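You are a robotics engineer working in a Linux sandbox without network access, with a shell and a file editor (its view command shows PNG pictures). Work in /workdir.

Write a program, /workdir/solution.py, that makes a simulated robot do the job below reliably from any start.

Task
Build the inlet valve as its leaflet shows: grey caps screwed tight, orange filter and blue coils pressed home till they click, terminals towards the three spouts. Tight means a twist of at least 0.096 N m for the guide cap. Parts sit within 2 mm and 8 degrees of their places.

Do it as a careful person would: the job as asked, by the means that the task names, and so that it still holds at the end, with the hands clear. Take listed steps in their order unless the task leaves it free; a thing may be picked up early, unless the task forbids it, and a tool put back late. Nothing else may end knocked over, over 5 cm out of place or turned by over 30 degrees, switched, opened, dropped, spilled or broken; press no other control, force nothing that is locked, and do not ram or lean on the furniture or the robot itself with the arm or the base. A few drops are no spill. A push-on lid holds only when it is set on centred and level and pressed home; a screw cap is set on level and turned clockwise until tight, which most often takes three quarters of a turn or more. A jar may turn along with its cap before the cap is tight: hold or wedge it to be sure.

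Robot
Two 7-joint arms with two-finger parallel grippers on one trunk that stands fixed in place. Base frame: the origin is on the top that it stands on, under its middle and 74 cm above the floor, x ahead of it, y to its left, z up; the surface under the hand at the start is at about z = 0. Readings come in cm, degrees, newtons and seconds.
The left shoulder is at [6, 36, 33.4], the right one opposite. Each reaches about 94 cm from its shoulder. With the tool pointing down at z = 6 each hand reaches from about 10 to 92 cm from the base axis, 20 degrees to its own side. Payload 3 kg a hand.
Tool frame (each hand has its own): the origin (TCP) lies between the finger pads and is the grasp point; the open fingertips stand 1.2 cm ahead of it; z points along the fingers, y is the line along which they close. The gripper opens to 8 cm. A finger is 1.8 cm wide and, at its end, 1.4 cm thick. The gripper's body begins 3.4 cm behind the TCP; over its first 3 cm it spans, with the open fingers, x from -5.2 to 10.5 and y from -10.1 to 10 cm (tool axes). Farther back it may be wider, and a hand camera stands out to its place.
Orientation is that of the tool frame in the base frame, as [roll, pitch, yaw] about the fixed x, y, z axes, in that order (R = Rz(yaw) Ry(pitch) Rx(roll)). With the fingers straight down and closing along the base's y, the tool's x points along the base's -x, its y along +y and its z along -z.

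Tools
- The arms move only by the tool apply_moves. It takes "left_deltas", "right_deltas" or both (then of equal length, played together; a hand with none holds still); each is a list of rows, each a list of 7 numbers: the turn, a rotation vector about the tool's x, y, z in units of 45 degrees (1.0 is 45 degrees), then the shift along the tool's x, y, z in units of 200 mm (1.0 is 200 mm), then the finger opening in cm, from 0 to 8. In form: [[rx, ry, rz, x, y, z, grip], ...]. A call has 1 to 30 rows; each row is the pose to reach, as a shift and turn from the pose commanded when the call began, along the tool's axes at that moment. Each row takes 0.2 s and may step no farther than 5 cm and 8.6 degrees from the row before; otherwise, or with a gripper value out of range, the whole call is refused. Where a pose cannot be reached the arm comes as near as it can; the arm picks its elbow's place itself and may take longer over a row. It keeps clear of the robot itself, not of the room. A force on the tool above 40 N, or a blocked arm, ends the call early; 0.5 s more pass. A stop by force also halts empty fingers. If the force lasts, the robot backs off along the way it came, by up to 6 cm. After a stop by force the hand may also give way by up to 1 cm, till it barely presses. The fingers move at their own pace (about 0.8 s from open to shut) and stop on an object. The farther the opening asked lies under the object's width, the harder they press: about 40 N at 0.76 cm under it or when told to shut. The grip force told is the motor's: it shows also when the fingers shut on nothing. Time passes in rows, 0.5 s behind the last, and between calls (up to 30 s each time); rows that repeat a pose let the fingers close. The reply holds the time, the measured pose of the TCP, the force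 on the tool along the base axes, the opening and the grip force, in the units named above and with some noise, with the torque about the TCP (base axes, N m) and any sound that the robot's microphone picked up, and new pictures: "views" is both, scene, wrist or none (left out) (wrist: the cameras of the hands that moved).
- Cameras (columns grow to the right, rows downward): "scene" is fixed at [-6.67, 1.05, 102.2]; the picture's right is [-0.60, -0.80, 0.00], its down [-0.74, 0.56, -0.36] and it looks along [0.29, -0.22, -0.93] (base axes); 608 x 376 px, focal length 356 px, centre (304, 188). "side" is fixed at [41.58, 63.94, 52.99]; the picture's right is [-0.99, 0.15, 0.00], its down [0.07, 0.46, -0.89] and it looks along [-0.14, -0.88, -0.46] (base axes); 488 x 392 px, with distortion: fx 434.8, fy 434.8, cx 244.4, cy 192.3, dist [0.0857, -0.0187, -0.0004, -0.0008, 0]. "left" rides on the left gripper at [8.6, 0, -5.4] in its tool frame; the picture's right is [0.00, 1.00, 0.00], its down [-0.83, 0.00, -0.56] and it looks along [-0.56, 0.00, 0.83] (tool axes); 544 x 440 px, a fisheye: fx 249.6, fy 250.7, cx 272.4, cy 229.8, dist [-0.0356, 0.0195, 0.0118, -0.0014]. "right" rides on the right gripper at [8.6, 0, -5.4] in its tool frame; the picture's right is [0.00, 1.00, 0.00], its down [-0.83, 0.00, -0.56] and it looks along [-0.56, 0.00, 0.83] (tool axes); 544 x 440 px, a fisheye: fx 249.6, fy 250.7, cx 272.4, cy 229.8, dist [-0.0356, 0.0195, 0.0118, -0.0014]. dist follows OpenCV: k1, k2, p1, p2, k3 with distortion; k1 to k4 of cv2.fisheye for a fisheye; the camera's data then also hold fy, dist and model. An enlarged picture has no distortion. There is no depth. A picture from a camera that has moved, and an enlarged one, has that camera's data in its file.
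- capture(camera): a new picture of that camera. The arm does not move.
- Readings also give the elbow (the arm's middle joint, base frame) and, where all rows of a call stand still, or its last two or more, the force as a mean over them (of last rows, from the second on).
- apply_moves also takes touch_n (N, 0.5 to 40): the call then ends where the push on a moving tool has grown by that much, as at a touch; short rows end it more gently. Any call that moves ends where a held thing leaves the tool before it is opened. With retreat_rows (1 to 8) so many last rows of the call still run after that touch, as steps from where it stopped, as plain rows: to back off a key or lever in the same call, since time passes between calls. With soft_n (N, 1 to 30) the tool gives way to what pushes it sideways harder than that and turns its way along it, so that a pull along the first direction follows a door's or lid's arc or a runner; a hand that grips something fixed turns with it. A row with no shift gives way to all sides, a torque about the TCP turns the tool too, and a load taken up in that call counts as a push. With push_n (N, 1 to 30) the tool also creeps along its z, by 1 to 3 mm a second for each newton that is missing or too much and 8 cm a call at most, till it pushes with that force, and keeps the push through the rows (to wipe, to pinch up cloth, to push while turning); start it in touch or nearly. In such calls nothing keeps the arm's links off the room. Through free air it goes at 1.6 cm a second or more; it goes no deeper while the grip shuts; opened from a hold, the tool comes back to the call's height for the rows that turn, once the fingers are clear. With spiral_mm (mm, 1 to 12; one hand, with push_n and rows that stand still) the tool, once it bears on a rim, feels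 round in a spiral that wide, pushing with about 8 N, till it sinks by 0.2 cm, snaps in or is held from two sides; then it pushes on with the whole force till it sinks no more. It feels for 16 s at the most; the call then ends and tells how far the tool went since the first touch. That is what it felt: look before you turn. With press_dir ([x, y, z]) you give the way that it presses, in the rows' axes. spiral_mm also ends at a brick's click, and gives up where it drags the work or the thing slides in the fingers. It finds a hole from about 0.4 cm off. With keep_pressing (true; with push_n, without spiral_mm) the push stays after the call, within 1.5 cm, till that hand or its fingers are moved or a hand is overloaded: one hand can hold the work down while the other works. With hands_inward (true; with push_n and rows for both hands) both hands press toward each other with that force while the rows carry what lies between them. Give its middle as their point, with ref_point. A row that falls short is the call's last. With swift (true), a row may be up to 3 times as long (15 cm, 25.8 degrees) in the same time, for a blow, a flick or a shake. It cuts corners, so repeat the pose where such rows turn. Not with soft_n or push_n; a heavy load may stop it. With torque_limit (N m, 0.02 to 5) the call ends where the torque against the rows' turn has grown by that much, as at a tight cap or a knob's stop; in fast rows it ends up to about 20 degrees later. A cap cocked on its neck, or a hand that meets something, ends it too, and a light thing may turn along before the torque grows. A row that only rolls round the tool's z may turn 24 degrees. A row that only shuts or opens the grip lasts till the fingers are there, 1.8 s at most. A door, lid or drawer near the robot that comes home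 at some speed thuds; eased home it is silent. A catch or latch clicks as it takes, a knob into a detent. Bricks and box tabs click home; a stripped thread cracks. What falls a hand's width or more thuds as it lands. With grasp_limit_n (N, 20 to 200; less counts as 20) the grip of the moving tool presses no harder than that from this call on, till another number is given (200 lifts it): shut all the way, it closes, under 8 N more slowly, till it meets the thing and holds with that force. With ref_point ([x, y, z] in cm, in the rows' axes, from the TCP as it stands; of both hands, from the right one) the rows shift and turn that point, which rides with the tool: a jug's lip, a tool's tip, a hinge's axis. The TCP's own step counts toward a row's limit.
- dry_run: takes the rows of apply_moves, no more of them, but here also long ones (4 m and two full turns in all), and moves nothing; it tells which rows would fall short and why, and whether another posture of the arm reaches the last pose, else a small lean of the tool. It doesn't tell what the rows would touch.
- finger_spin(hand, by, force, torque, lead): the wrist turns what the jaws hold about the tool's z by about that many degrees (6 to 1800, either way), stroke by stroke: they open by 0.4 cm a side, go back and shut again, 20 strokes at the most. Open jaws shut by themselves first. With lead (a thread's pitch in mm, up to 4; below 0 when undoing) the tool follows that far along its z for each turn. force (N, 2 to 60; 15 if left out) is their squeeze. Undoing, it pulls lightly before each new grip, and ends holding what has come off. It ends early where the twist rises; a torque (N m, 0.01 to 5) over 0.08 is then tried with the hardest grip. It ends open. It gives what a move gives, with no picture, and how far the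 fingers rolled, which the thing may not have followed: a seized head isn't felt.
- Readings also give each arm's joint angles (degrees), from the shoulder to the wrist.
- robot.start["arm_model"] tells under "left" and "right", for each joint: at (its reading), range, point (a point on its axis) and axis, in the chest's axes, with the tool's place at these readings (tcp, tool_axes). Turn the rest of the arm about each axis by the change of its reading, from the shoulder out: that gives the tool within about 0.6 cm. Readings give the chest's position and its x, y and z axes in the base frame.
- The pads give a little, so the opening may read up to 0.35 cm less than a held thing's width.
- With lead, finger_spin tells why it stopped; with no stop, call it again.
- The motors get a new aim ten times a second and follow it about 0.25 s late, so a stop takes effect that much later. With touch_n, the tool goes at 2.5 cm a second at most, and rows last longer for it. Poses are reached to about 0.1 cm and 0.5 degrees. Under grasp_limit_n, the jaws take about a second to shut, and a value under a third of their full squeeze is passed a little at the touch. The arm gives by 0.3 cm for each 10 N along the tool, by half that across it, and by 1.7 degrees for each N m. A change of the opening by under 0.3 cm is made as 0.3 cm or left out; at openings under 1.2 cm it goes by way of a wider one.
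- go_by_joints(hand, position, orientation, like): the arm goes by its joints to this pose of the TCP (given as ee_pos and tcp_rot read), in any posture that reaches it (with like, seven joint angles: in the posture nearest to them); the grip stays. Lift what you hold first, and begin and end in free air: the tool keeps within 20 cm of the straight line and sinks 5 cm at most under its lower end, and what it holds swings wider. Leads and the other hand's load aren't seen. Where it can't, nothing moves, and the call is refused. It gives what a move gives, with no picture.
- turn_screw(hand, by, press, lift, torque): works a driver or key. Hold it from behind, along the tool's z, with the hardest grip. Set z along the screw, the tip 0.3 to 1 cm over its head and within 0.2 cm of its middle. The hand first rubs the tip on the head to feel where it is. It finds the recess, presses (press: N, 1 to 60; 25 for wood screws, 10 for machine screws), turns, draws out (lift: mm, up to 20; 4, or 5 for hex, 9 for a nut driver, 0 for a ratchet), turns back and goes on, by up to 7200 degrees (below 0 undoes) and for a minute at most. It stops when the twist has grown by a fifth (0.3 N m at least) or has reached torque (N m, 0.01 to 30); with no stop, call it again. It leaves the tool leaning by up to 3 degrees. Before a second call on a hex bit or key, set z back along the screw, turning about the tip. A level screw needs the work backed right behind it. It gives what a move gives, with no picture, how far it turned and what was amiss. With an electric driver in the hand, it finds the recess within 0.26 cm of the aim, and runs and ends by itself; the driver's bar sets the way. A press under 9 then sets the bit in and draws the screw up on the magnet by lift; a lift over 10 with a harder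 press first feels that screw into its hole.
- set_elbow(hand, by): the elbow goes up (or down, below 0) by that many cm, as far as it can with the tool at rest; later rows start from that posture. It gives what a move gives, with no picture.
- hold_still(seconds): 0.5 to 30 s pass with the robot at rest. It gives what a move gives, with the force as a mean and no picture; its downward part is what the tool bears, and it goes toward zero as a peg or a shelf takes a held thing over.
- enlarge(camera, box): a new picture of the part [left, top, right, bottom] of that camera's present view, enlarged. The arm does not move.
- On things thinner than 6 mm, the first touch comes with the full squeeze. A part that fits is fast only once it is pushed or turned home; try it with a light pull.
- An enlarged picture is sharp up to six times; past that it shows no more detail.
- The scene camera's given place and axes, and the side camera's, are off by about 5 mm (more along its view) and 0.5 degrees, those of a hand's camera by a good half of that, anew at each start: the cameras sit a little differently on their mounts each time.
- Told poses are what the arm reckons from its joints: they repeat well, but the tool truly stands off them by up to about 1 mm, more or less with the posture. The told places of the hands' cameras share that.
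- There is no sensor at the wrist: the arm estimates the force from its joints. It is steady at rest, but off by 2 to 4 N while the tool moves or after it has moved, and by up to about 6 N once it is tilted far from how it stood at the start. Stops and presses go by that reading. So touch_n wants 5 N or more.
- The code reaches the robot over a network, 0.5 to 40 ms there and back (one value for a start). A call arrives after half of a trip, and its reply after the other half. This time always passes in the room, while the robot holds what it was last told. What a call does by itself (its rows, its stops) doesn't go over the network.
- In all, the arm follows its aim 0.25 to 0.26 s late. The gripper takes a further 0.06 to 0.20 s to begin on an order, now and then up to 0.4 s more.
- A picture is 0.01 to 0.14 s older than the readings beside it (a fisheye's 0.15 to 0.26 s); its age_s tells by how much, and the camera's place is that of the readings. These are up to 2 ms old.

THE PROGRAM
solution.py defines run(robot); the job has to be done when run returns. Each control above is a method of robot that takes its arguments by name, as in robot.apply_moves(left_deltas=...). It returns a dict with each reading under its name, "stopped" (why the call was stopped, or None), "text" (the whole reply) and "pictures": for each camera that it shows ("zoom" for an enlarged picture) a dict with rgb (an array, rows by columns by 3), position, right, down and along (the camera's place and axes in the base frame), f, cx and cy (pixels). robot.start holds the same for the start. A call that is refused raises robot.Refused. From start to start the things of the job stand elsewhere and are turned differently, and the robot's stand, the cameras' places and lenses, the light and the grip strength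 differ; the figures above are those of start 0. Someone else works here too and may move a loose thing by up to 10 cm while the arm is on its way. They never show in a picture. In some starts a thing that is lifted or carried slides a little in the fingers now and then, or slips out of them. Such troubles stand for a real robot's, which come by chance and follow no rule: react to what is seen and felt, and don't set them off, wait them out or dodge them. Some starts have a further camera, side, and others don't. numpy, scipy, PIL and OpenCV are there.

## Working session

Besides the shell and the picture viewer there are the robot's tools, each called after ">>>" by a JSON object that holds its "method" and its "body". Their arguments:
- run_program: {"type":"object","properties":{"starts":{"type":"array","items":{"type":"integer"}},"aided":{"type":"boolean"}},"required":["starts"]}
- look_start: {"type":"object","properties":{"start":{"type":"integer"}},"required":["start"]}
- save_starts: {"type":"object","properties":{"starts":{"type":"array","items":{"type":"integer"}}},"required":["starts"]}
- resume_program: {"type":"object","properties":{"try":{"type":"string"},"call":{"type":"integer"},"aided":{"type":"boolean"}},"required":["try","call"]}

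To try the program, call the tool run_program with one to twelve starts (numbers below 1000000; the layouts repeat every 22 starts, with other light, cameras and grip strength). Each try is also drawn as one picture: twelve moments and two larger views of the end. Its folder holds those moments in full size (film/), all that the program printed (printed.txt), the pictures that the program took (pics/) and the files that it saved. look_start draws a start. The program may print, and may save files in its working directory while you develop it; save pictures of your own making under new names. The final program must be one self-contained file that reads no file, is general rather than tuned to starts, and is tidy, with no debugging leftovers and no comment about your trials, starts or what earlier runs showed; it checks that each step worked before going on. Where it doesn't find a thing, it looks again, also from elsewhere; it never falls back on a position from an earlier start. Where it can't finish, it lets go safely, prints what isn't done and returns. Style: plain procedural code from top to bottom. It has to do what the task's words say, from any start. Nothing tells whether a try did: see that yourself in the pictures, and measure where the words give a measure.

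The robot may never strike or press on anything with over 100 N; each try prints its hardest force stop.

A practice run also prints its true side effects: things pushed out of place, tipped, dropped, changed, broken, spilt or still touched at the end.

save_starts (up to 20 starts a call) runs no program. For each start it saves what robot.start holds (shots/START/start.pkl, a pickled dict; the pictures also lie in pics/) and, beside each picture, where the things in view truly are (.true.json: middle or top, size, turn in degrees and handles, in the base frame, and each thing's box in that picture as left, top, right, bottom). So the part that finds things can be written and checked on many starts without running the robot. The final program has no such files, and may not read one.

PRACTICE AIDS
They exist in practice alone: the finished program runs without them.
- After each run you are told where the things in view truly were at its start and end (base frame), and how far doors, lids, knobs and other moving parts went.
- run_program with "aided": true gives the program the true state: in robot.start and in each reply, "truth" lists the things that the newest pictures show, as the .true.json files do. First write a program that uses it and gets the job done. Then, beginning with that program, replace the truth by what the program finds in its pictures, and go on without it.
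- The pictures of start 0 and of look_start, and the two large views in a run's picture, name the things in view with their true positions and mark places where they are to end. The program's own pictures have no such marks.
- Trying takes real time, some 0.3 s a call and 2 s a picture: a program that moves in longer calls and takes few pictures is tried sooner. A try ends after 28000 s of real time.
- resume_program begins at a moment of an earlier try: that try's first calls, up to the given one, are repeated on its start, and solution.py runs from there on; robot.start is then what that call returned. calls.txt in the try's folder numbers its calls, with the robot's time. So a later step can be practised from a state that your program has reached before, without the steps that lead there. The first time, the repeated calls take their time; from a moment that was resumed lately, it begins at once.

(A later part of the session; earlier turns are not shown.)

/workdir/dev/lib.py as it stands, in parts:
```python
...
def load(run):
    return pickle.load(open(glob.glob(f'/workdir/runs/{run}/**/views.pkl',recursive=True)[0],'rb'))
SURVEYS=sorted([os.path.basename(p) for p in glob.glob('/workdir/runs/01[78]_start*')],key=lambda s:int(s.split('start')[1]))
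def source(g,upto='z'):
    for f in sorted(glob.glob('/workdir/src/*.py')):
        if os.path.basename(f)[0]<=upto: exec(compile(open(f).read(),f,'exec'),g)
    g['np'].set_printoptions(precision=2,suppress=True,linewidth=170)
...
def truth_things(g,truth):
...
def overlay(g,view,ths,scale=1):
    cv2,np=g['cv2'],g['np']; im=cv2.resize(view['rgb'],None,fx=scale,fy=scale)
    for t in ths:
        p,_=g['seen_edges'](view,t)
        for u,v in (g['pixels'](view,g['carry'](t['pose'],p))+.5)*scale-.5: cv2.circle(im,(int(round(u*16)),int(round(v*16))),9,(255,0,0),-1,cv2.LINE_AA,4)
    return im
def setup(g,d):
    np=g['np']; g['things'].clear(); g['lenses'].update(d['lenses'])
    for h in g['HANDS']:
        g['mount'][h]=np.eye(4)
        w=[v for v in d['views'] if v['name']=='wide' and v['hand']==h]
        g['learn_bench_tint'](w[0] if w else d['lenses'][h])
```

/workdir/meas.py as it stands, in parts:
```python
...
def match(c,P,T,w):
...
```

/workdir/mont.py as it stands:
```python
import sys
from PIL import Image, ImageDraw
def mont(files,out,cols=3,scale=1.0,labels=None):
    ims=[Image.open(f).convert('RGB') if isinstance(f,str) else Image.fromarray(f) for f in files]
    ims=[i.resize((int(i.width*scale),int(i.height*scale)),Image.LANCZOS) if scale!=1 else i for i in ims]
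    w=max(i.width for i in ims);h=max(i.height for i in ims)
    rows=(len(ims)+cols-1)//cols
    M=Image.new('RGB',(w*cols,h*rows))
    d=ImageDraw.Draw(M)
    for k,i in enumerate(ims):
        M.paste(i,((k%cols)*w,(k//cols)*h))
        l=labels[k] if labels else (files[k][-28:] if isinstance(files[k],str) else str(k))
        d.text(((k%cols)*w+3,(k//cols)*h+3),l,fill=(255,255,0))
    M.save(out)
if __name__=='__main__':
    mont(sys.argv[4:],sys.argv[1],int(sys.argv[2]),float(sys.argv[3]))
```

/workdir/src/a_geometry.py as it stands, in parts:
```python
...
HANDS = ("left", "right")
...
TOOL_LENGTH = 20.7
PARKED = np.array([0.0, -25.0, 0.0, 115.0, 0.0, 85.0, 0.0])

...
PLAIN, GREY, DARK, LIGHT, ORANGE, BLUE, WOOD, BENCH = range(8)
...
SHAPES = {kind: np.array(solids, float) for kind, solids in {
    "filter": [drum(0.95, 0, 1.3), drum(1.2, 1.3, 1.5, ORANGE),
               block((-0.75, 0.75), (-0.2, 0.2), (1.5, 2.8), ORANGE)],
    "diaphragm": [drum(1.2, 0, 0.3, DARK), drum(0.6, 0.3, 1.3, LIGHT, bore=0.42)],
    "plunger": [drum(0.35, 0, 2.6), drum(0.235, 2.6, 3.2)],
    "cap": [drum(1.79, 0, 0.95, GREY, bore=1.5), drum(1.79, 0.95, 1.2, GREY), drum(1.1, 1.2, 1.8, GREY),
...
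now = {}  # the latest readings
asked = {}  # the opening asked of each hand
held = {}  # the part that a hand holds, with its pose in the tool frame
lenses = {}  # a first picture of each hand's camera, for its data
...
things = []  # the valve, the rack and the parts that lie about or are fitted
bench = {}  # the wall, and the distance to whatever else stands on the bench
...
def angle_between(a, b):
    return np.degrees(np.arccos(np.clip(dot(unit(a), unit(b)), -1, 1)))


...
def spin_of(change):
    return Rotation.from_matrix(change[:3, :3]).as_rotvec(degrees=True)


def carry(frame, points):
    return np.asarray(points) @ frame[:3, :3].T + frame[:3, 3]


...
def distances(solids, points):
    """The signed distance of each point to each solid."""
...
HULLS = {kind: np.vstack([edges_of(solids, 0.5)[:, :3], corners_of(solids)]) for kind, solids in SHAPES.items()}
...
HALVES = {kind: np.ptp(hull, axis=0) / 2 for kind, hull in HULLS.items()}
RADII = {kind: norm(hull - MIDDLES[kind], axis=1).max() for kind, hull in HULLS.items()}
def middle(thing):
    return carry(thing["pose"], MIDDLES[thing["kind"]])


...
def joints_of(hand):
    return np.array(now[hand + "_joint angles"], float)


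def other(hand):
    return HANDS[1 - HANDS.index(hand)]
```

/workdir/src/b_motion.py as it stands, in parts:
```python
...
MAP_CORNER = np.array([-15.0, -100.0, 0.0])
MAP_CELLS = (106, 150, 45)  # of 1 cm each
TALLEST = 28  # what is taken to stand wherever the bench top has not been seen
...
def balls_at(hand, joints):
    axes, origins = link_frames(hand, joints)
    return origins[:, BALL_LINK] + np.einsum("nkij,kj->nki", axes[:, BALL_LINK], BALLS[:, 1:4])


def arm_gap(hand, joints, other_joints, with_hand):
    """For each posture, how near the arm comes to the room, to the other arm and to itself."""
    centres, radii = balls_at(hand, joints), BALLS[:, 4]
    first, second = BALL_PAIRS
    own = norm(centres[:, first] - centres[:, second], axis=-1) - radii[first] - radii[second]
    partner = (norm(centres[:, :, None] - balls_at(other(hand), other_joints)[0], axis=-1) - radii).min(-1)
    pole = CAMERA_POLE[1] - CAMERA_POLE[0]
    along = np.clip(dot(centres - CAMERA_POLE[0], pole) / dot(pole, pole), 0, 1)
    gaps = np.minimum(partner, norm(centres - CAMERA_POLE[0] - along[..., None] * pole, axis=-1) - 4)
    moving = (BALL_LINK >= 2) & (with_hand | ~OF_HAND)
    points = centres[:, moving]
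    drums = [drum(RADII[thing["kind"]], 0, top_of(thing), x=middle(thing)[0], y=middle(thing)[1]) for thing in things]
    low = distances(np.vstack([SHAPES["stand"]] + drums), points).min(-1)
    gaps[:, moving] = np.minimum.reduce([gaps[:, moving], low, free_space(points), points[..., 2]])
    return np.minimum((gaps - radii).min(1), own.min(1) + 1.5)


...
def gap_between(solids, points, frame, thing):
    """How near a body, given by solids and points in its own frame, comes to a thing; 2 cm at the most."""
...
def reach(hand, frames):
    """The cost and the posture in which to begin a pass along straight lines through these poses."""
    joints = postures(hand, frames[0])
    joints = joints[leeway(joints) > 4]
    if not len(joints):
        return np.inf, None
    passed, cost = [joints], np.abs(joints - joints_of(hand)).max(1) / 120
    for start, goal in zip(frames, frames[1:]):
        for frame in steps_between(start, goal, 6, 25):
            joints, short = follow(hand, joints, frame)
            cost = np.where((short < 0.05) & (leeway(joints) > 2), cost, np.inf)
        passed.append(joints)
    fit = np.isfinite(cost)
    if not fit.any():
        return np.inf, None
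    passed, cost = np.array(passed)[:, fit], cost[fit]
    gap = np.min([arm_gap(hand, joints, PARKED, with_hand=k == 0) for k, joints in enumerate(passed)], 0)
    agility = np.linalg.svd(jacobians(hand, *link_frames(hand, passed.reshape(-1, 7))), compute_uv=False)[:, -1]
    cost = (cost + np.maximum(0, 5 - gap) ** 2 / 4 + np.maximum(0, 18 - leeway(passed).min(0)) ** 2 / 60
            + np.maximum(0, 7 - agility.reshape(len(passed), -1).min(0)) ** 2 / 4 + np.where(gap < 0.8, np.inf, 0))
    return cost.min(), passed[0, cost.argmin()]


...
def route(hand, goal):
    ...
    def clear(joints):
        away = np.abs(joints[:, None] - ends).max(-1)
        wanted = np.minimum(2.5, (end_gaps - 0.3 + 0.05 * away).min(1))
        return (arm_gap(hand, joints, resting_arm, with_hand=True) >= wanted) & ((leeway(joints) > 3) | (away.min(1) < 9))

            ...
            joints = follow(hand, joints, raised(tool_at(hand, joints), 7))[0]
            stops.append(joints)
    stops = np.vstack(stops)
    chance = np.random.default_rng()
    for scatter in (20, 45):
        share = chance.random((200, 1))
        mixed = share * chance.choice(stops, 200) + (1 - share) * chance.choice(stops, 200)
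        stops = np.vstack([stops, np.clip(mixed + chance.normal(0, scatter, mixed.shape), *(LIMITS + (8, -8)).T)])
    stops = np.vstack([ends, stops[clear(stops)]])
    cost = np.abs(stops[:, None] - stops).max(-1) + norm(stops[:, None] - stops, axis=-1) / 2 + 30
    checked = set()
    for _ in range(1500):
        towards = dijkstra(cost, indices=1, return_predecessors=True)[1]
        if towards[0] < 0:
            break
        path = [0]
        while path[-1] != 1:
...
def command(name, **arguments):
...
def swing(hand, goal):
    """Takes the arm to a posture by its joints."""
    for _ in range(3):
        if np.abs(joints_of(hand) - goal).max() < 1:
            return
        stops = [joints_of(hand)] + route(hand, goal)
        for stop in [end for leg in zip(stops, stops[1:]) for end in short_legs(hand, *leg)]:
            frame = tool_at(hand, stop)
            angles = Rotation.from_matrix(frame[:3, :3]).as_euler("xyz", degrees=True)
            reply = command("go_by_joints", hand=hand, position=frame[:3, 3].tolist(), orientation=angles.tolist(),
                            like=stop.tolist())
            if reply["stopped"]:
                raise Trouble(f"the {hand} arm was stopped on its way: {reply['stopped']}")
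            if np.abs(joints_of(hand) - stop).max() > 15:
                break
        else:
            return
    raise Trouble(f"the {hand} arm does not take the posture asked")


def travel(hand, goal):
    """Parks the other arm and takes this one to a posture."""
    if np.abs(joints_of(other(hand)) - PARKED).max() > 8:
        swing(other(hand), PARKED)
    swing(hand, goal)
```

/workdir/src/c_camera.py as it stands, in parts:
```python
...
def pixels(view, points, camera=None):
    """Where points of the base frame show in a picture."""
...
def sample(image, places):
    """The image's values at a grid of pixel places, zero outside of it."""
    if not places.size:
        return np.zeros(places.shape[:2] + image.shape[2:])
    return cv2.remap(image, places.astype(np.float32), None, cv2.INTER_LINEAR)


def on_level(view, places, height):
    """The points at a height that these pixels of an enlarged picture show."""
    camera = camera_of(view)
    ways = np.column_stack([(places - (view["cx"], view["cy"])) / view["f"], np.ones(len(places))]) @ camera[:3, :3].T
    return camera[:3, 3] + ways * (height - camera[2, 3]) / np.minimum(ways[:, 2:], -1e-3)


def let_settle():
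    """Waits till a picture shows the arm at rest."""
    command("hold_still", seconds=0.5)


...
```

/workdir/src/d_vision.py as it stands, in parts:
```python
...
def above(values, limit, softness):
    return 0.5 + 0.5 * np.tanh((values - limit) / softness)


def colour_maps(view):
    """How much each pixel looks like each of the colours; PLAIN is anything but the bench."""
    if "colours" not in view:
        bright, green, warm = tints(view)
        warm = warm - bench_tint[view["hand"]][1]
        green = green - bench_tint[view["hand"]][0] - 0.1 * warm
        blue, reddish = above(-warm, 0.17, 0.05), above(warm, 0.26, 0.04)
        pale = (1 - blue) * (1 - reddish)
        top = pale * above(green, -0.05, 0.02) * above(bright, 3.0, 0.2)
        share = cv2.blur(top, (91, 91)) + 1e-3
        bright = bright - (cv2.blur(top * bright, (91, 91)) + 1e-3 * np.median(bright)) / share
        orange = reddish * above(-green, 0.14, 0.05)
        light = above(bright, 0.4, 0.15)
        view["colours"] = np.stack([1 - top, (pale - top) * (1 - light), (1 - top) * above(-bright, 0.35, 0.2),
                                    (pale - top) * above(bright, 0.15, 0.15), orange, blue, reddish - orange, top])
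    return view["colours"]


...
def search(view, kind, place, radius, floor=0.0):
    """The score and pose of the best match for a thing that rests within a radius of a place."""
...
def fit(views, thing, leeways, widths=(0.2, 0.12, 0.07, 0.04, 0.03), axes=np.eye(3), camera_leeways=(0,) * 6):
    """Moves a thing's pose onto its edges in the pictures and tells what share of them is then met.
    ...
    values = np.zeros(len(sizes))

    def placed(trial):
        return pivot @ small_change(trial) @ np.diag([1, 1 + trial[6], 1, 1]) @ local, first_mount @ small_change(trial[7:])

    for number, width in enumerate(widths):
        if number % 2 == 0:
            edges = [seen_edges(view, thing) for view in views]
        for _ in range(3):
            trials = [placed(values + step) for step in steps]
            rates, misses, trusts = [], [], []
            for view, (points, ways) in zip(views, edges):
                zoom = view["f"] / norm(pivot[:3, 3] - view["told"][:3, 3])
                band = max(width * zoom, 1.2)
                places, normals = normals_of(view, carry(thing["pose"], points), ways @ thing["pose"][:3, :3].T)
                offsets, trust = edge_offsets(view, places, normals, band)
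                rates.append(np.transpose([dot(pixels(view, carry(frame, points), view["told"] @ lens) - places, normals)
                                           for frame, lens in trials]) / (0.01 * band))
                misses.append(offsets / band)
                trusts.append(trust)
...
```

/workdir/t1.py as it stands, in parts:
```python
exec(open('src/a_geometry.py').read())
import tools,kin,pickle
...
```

View /workdir/v/a.png

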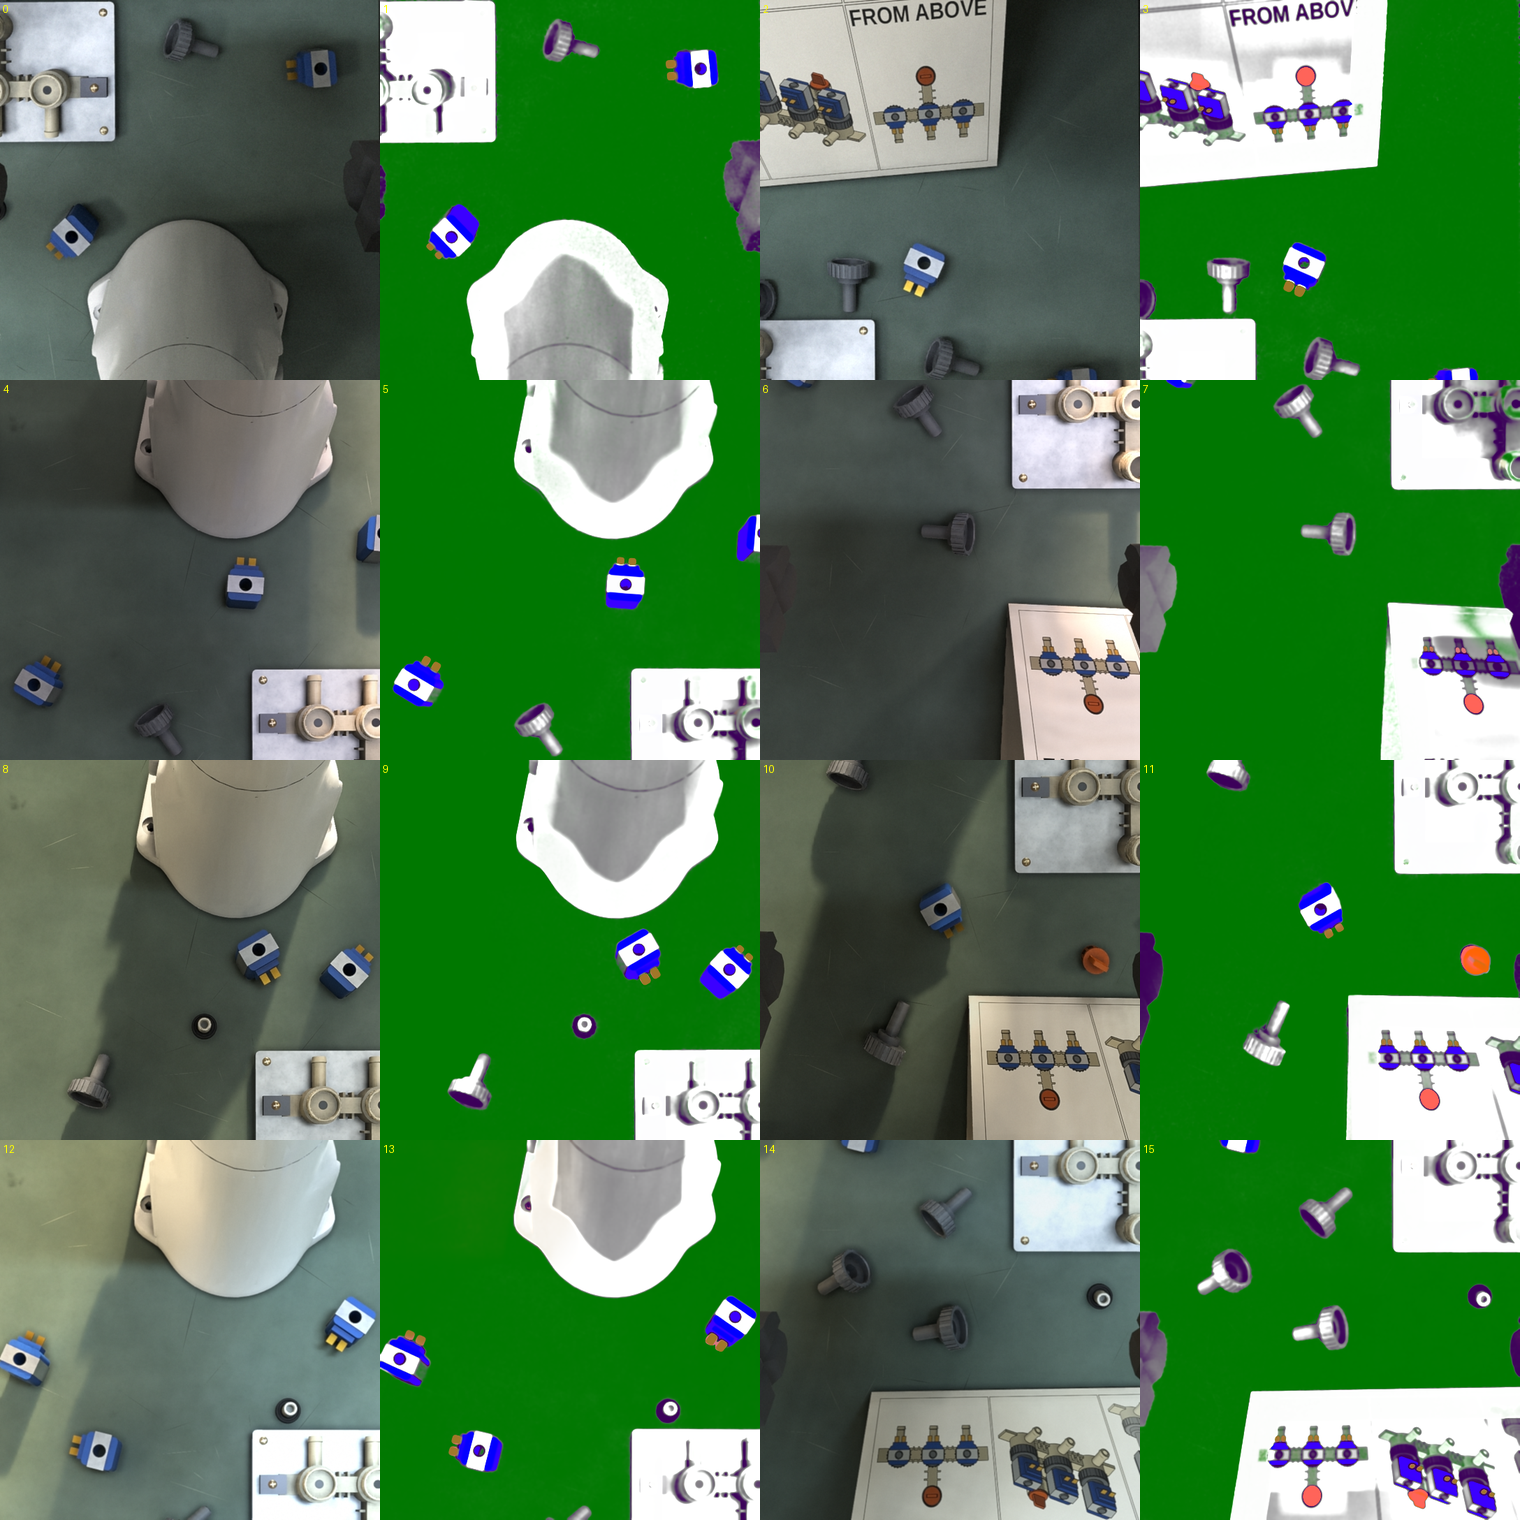

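```bash
cd /workdir && python3 - <<'E'
s=open('src/c_camera.py').read()
a=s.index("def on_level"); b=s.index("def let_settle")
s=s[:a]+s[b:]
open('src/c_camera.py','w').write(s)
s=open('src/d_vision.py').read()
s=s.replace("top = pale * above(green, -0.05, 0.02) * above(bright, 3.0, 0.2)","top = pale * above(-np.abs(green - 0.02), -0.07, 0.02) * above(bright, 3.0, 0.2)")
open('src/d_vision.py','w').write(s)
s=open('src/b_motion.py').read()
s=s.replace("partner = (norm(centres[:, :, None] - balls_at(other(hand), other_joints)[0], axis=-1) - radii).min(-1)","partner = (norm(centres[:, :, None] - balls_at(other(hand), other_joints)[0], axis=-1) - radii).min(-1) - 4")
s=s.replace("along[..., None] * pole, axis=-1) - 4)","along[..., None] * pole, axis=-1) - 5.5)")
s=s.replace("    return np.minimum((gaps - radii).min(1), own.min(1) + 1.5)","""    shunned = [np.abs(joints - posture)[..., :6].max(-1) / 4 - 2 for posture in refused[hand]]
    return np.minimum.reduce([(gaps - radii).min(1), own.min(1) + 0.5] + [np.atleast_1d(gap) for gap in shunned])""")
s=s.replace("""            reply = command("go_by_joints", hand=hand, position=frame[:3, 3].tolist(), orientation=angles.tolist(),
                            like=stop.tolist())
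""","""            try:
                reply = command("go_by_joints", hand=hand, position=frame[:3, 3].tolist(), orientation=angles.tolist(),
                                like=stop.tolist())
            except Trouble:
                refused[hand].append(stop)
                break
""")
s=s.replace("""    for _ in range(3):
        if np.abs(joints_of(hand) - goal).max() < 1:
            return
""","""    for _ in range(4):
        if np.abs(joints_of(hand) - goal).max() < 1:
            return
        if any(np.array_equal(goal, posture) for posture in refused[hand][-1:]):
            break
""")
s=s.replace("""np.where(gap < 0.8, np.inf, 0))""","""np.maximum(0, passed[0, :, 3] - 158) / 3
            + np.where(gap < 0.8, np.inf, 0))""")
s=s.replace("    stops = np.vstack([ends, stops[clear(stops)]])","    stops = np.vstack([ends, stops[clear(stops) & (stops[:, 3] < 160)]])")
s+='''

def cheapest(options):
    """Of options (cost, hand, poses to pass, anything else) the best that an arm can do, and the posture for it."""
    best, chosen, posture = np.inf, None, None
    for option in sorted(options, key=lambda option: option[0] + change_cost(option[1])):
        cost = option[0] + change_cost(option[1])
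        if cost + 0.5 >= best:
            break
        more, joints = reach(option[1], option[2])
        if cost + more < best:
            best, chosen, posture = cost + more, option, joints
    return best, chosen, posture


def change_cost(hand):
    return 1.5 if np.abs(joints_of(other(hand)) - PARKED).max() > 8 else 0.0
'''
s=s.replace("    if np.abs(joints_of(other(hand)) - PARKED).max() > 8:\n        swing","    if change_cost(hand):\n        swing")
open('src/b_motion.py','w').write(s)
s=open('src/a_geometry.py').read()
s=s.replace("PARKED = np.array([0.0, -25.0, 0.0, 115.0, 0.0, 85.0, 0.0])","PARKED = np.array([0.0, -25.0, 0.0, 100.0, 0.0, 90.0, 0.0])")
s=s.replace("held = {}  #","refused = {hand: [] for hand in HANDS}  # postures that the robot would not go to\nheld = {}  #")
open('src/a_geometry.py','w').write(s)
E
cat > src/e_survey.py <<'E'


# ---------------------------------------------------------------- taking stock of the bench

COUNTS = {"valve": 1, "rack": 1, "coil": 3, "filter": 1, "cap": 3, "diaphragm": 3, "plunger": 3}
CLUES = {"valve": LIGHT, "rack": WOOD, "coil": BLUE, "filter": ORANGE, "cap": GREY, "diaphragm": GREY, "plunger": PLAIN}
GOOD_MATCH = 0.5
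ON_BENCH = (0.5, 0.5, 0.01, 0.1, 0.1, 8)


def map_grid(step, height=0.0):
    xs, ys = (np.arange(0, count, step) for count in MAP_CELLS[:2])
    return MAP_CORNER + np.stack(np.meshgrid(xs, ys, [height], indexing="ij"), -1)[:, :, 0]


def likely_places(view, kind):
    """The places where a picture shows a blob of the thing's colour and size with some bench around it."""
    grid, size = map_grid(0.4, HALVES[kind].min()), RADII[kind] / 0.4
    places = pixels(view, grid)
    clue, top = (sample(colour_maps(view)[colour], places) for colour in (CLUES[kind], BENCH))
    blob = cv2.GaussianBlur(clue, (0, 0), size / 4) - cv2.GaussianBlur(clue, (0, 0), size)
    peaks = (blob == ndimage.maximum_filter(blob, int(size) + 1)) & (blob > 0.2)
    return grid[peaks & (cv2.GaussianBlur(top, (0, 0), 1.3 * size) > 0.15)]


def overlap(first, second):
    """Whether two things would stand in each other."""
    return gap_between(SHAPES[first["kind"]], HULLS[first["kind"]], first["pose"], second) < -0.25


def find(kind, views):
    """Adds the best matches in these pictures to the things known, as many as are missing."""
    matches = [(*search(view, kind, place, 0.5 * RADII[kind] + 0.3), view)
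               for view in views for place in likely_places(view, kind)
               if not any(norm(middle(thing) - place) < HALVES[thing["kind"]].min() + 0.6 for thing in things
                          if thing["kind"] != "valve")]
    for score, frame, view in sorted(matches, key=lambda match: -match[0]):
        thing = dict(kind=kind, pose=frame, score=score)
        if score > GOOD_MATCH and len(all_of(kind)) < COUNTS[kind] and not any(
                norm(middle(thing) - middle(known)) < 1.5 for known in things):
            fit([view], thing, ON_BENCH, widths=(0.3, 0.2, 0.1))
            things.append(thing)


def all_of(kind):
    return [thing for thing in things if thing["kind"] == kind]


def bare_bench(view):
    """The pixels of a wide view whose rays reach the bench, or a thing that is known."""
    bare = cv2.morphologyEx((colour_maps(view)[BENCH] > 0.7).astype(np.uint8), cv2.MORPH_OPEN, np.ones((3, 3)))
    _, labels, stats, _ = cv2.connectedComponentsWithStats(bare, connectivity=4)
    bare = bare * (stats[:, cv2.CC_STAT_AREA] > 600)[labels]
    for thing in things:
        hull = cv2.convexHull(pixels(view, carry(thing["pose"], HULLS[thing["kind"]])).round().astype(np.int32))
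        cv2.fillConvexPoly(bare, hull, 1)
        cv2.polylines(bare, [hull], True, 1, 9)
    return cv2.morphologyEx(bare, cv2.MORPH_CLOSE, np.ones((5, 5))).astype(np.float32)


def draw_map(views):
    """Carves the room above the bench by the rays that reach it, and sets the walls where the bench ends."""
    grid = map_grid(1)
    heights = np.where(distances(SHAPES["stand"], grid).min(-1) < 6, 0, TALLEST)
    seen = np.zeros(heights.shape, bool)
    for view in views:
        bare = bare_bench(view)
        seen |= sample(bare, pixels(view, grid)) > 0.9
        for height in range(TALLEST):
            heights[(sample(bare, pixels(view, grid + height * Z)) > 0.9) & (heights > height)] = height
    solid = ndimage.grey_opening(heights, 2)[..., None] > np.arange(MAP_CELLS[2])
    bench["distance"] = (ndimage.distance_transform_edt(~solid) - 0.5).astype(np.float32)
    arms = np.vstack([balls_at(hand, posture)[0] for hand in HANDS for posture in (joints_of(hand), PARKED)])
    bench["side wall"] = grid[0, seen.sum(0) > 10, 1].min(initial=arms[:, 1].min() - 4) - 0.5
    bench["far wall"] = max(bench.get("far wall", 0), grid[seen.sum(1) > 10, 0, 0].max(initial=arms[:, 0].max() + 8))
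E
cat > t6.py <<'E'
import sys; sys.path.insert(0,'dev')
from lib import *; source(globals())
ims=[]
for r in SURVEYS:
    d=load(r); setup(globals(),d); t0=time.time(); bench.clear()
    for h in HANDS: now[h+'_joint angles']=PARKED
    W=[v for v in d['views'] if v['name']=='wide']; S=[v for v in d['views'] if v['name']=='survey']
    T=truth_things(globals(),d['truth'])
    for k in COUNTS:
        if k!='plunger': find(k,W if k in('valve','rack') else S)
    out=[]
    for t in things:
        c=[x for x in T if x['kind']==t['kind']]
        if c:
            x=min(c,key=lambda x:norm(middle(x)-middle(t))); e=norm(middle(x)-middle(t)); a=angle_between(x['pose'][:3,2],t['pose'][:3,2])
            if t['kind']=='coil': a=max(a,angle_between(x['pose'][:3,0],t['pose'][:3,0]))
            if t['kind']=='filter': b=angle_between(x['pose'][:3,0],t['pose'][:3,0]); a=max(a,min(b,180-b))
            out.append(f"{t['kind'][:2]}{t['score']:.2f}"+(f"(!{e:.1f},{a:.0f})" if e>.9 or a>7 else ''))
        else: out.append(f"{t['kind'][:2]}{t['score']:.2f}{t['pose'][:2,3].round(1)}{spin_of(t['pose'])[2]:.0f}")
    t1=time.time(); draw_map(W)
    print(r[9:],len(things),' '.join(out),f'{t1-t0:.0f}s',bench['side wall'],bench['far wall'])
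    H=(bench['distance']<0).sum(2); im=cv2.resize(cv2.applyColorMap((H*9).astype(np.uint8),cv2.COLORMAP_JET)[::-1,::-1,::-1].copy(),None,fx=3,fy=3,interpolation=0)
    for t in things:
        for p in carry(t['pose'],HULLS[t['kind']])-MAP_CORNER: im[int(3*(105.5-p[0])),int(3*(149.5-p[1]))]=255
    ims.append(im)
mont(ims,'v/a.png',4,1)
E
python3 t6.py
```

```text
0 12 va0.85[ 25.5 -19.1]0 ra0.94[24.2  3.4]0 co0.89 co0.87 co0.85 fi0.99 ca0.82 ca0.77 ca0.73 di0.97 di0.94 di0.94 62s -55.5 69.0
1 12 va0.86[ 31.1 -44.2]0 ra0.92[ 29.6 -21.2]0 co0.91(!1.0,0) co0.90(!0.9,2) co0.90 fi0.90 ca0.87(!1.1,1) ca0.85(!1.2,0) ca0.82 di0.96 di0.94(!1.2,0) di0.91 34s -81.5 74.0
2 12 va0.83[ 30.9 -23.4]0 ra0.96[29.5 -1.1]0 co0.95 co0.89 co0.87 fi0.94 ca0.82 ca0.81 ca0.78 di0.97 di0.96 di0.96 21s -59.5 67.0
3 12 va0.86[ 30.9 -33.7]0 ra0.95[ 29.4 -11.2]-0 co0.92 co0.85 co0.84 fi0.95 ca0.83 ca0.82 ca0.79(!0.5,22) di0.97 di0.95 di0.94 33s -70.5 68.0
4 12 va0.82[ 30.8 -23.5]0 ra0.96[29.1 -1. ]0 co0.92 co0.89 co0.85 fi0.97 ca0.86 ca0.75 ca0.72 di0.98 di0.97 di0.94 22s -59.5 70.0
5 12 va0.88[ 30.8 -33.3]0 ra0.97[ 29.6 -11.5]-1 co0.91 co0.90 co0.85 fi1.02 ca0.83 ca0.82(!0.1,69) ca0.82 di1.00 di0.98 di0.95 29s -70.5 70.0
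6 12 va0.85[ 31.  -38.6]0 ra0.92[ 29.4 -15.9]-1 co0.89 co0.88 co0.83 fi1.01 ca0.83(!0.2,35) ca0.78 ca0.78 di0.93 di0.92 di0.91 30s -74.5 68.0
7 12 va0.86[ 30.8 -43.8]0 ra0.97[ 29.2 -22. ]0 co0.92 co0.89 co0.88 fi0.94(!1.0,0) ca0.84 ca0.81 ca0.81 di0.97 di0.95 di0.94 30s -81.5 67.0
8 12 va0.84[ 30.7 -43.6]-0 ra0.96[ 29.8 -21. ]0 co0.93 co0.87 co0.86 fi1.01 ca0.82(!0.2,20) ca0.80(!0.8,16) ca0.78 di0.97 di0.95 di0.94 33s -80.5 73.0
9 12 va0.79[ 30.8 -22.9]-0 ra0.84[29.3 -1.1]-0 co0.88 co0.87 co0.84 fi0.88 ca0.85 ca0.81(!0.8,36) ca0.76 di0.95 di0.94 di0.92 22s -59.5 69.0
10 12 va0.86[ 30.9 -43.5]-0 ra0.96[ 29.1 -21.1]0 co0.93 co0.93 co0.87 fi0.99 ca0.79 ca0.79(!0.2,51) ca0.79 di0.98 di0.95 di0.95 36s -79.5 68.0
11 12 va0.84[ 31. -23.]-0 ra0.96[29.  -1.5]-0 co0.91 co0.90 co0.89 fi0.94 ca0.82 ca0.81 ca0.75 di0.96 di0.94 di0.92 25s -60.5 70.0
12 12 va0.80[ 30.8 -23.5]0 ra0.97[29.4 -1.1]1 co0.90 co0.86 co0.86 fi1.01 ca0.83 ca0.82 ca0.74(!0.2,26) di0.97 di0.95 di0.94 23s -59.5 63.0
13 12 va0.82[ 30.9 -23.9]0 ra0.94[29.  -1.2]-0 co0.91 co0.88 co0.87 fi0.98 ca0.81 ca0.81 ca0.79 di0.97 di0.95 di0.93 24s -59.5 66.0
14 12 va0.84[ 30.8 -23.3]0 ra0.95[29.2 -1.1]-0 co0.86 co0.85 co0.77 fi0.95 ca0.86 ca0.85 ca0.83 di0.97 di0.95 di0.93 23s -59.5 69.0
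15 12 va0.86[ 31.  -43.5]-0 ra0.97[ 29.5 -20.9]-0 co0.87 co0.86 co0.86 fi1.00 ca0.83 ca0.83 ca0.80 di0.98 di0.96 di0.94 36s -79.5 69.0
```

View /workdir/v/a.png

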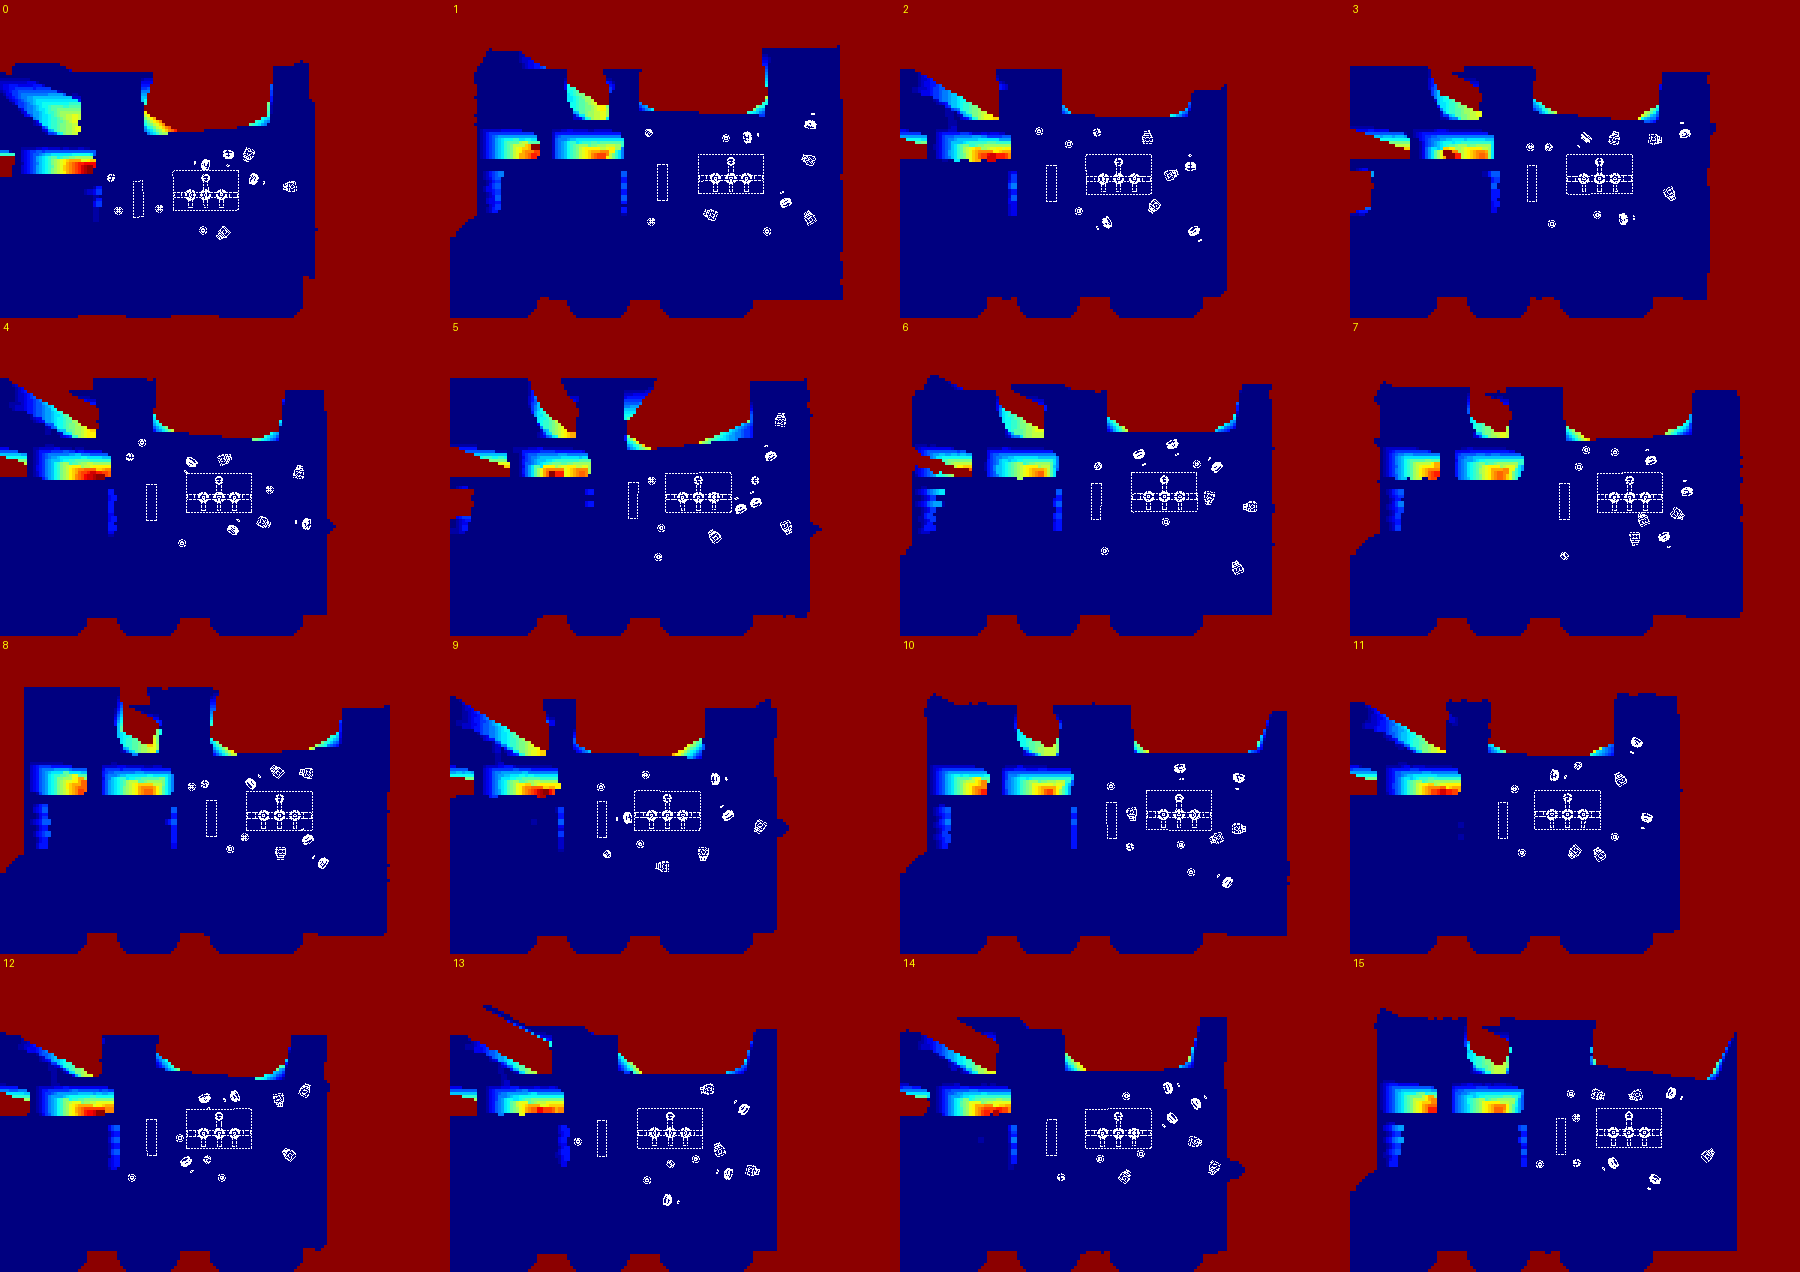

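```bash
cd /workdir && cat > t7.py <<'E'
import sys; sys.path.insert(0,'dev')
from lib import *; source(globals())
import cProfile,pstats
ims=[]
for r in ('018_start5','017_start6','018_start8','018_start9','018_start10','018_start3'):
    d=load(r); setup(globals(),d); S=[v for v in d['views'] if v['name']=='survey']
    if r=='018_start5':
        p=cProfile.Profile(); p.enable(); W=[v for v in d['views'] if v['name']=='wide']
        for k in COUNTS:
            t0=time.time()
            if k!='plunger': find(k,W if k in('valve','rack') else S); print(k,round(time.time()-t0,1),end='; ')
        p.disable(); pstats.Stats(p).sort_stats('cumtime').print_stats('src',9)
    else: find('cap',S)
    for t in all_of('cap'):
        v=min(S,key=lambda v:np.abs(pixels(v,middle(t))-272).max()); u,w=pixels(v,middle(t))*2
        im=np.pad(overlay(globals(),v,[t],2),((100,100),(100,100),(0,0))); ims.append(im[int(w):int(w)+200,int(u):int(u)+200])
mont(ims,'v/a.png',6,1.3)
E
python3 t7.py | cut -c1-150 | grep -v '^$'
```

```text
valve 54.1; rack 2.3; coil 8.5; filter 5.3; cap 6.9; diaphragm 11.8;          5309740 function calls in 88.824 seconds
   Ordered by: cumulative time
   List reduced from 245 to 40 due to restriction <'src'>
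   List reduced from 40 to 9 due to restriction <9>
   ncalls  tottime  percall  cumtime  percall filename:lineno(function)
        6    0.026    0.004   88.824   14.804 /workdir/src/e_survey.py:31(find)
      337   13.976    0.041   84.885    0.252 /workdir/src/d_vision.py:129(search)
     1430    0.902    0.001   46.875    0.033 /workdir/src/d_vision.py:86(template)
    30088   39.588    0.001   39.600    0.001 /workdir/src/a_geometry.py:165(distances)
     1454    0.548    0.000   33.742    0.023 /workdir/src/d_vision.py:70(outline)
     1488    1.050    0.001   30.835    0.021 /workdir/src/d_vision.py:65(hidden)
    63687    2.667    0.000    4.358    0.000 /workdir/src/c_camera.py:15(pixels)
    20803    0.395    0.000    4.316    0.000 /workdir/src/d_vision.py:122(normals_of)
       12    0.040    0.003    2.591    0.216 /workdir/src/d_vision.py:202(fit)
```

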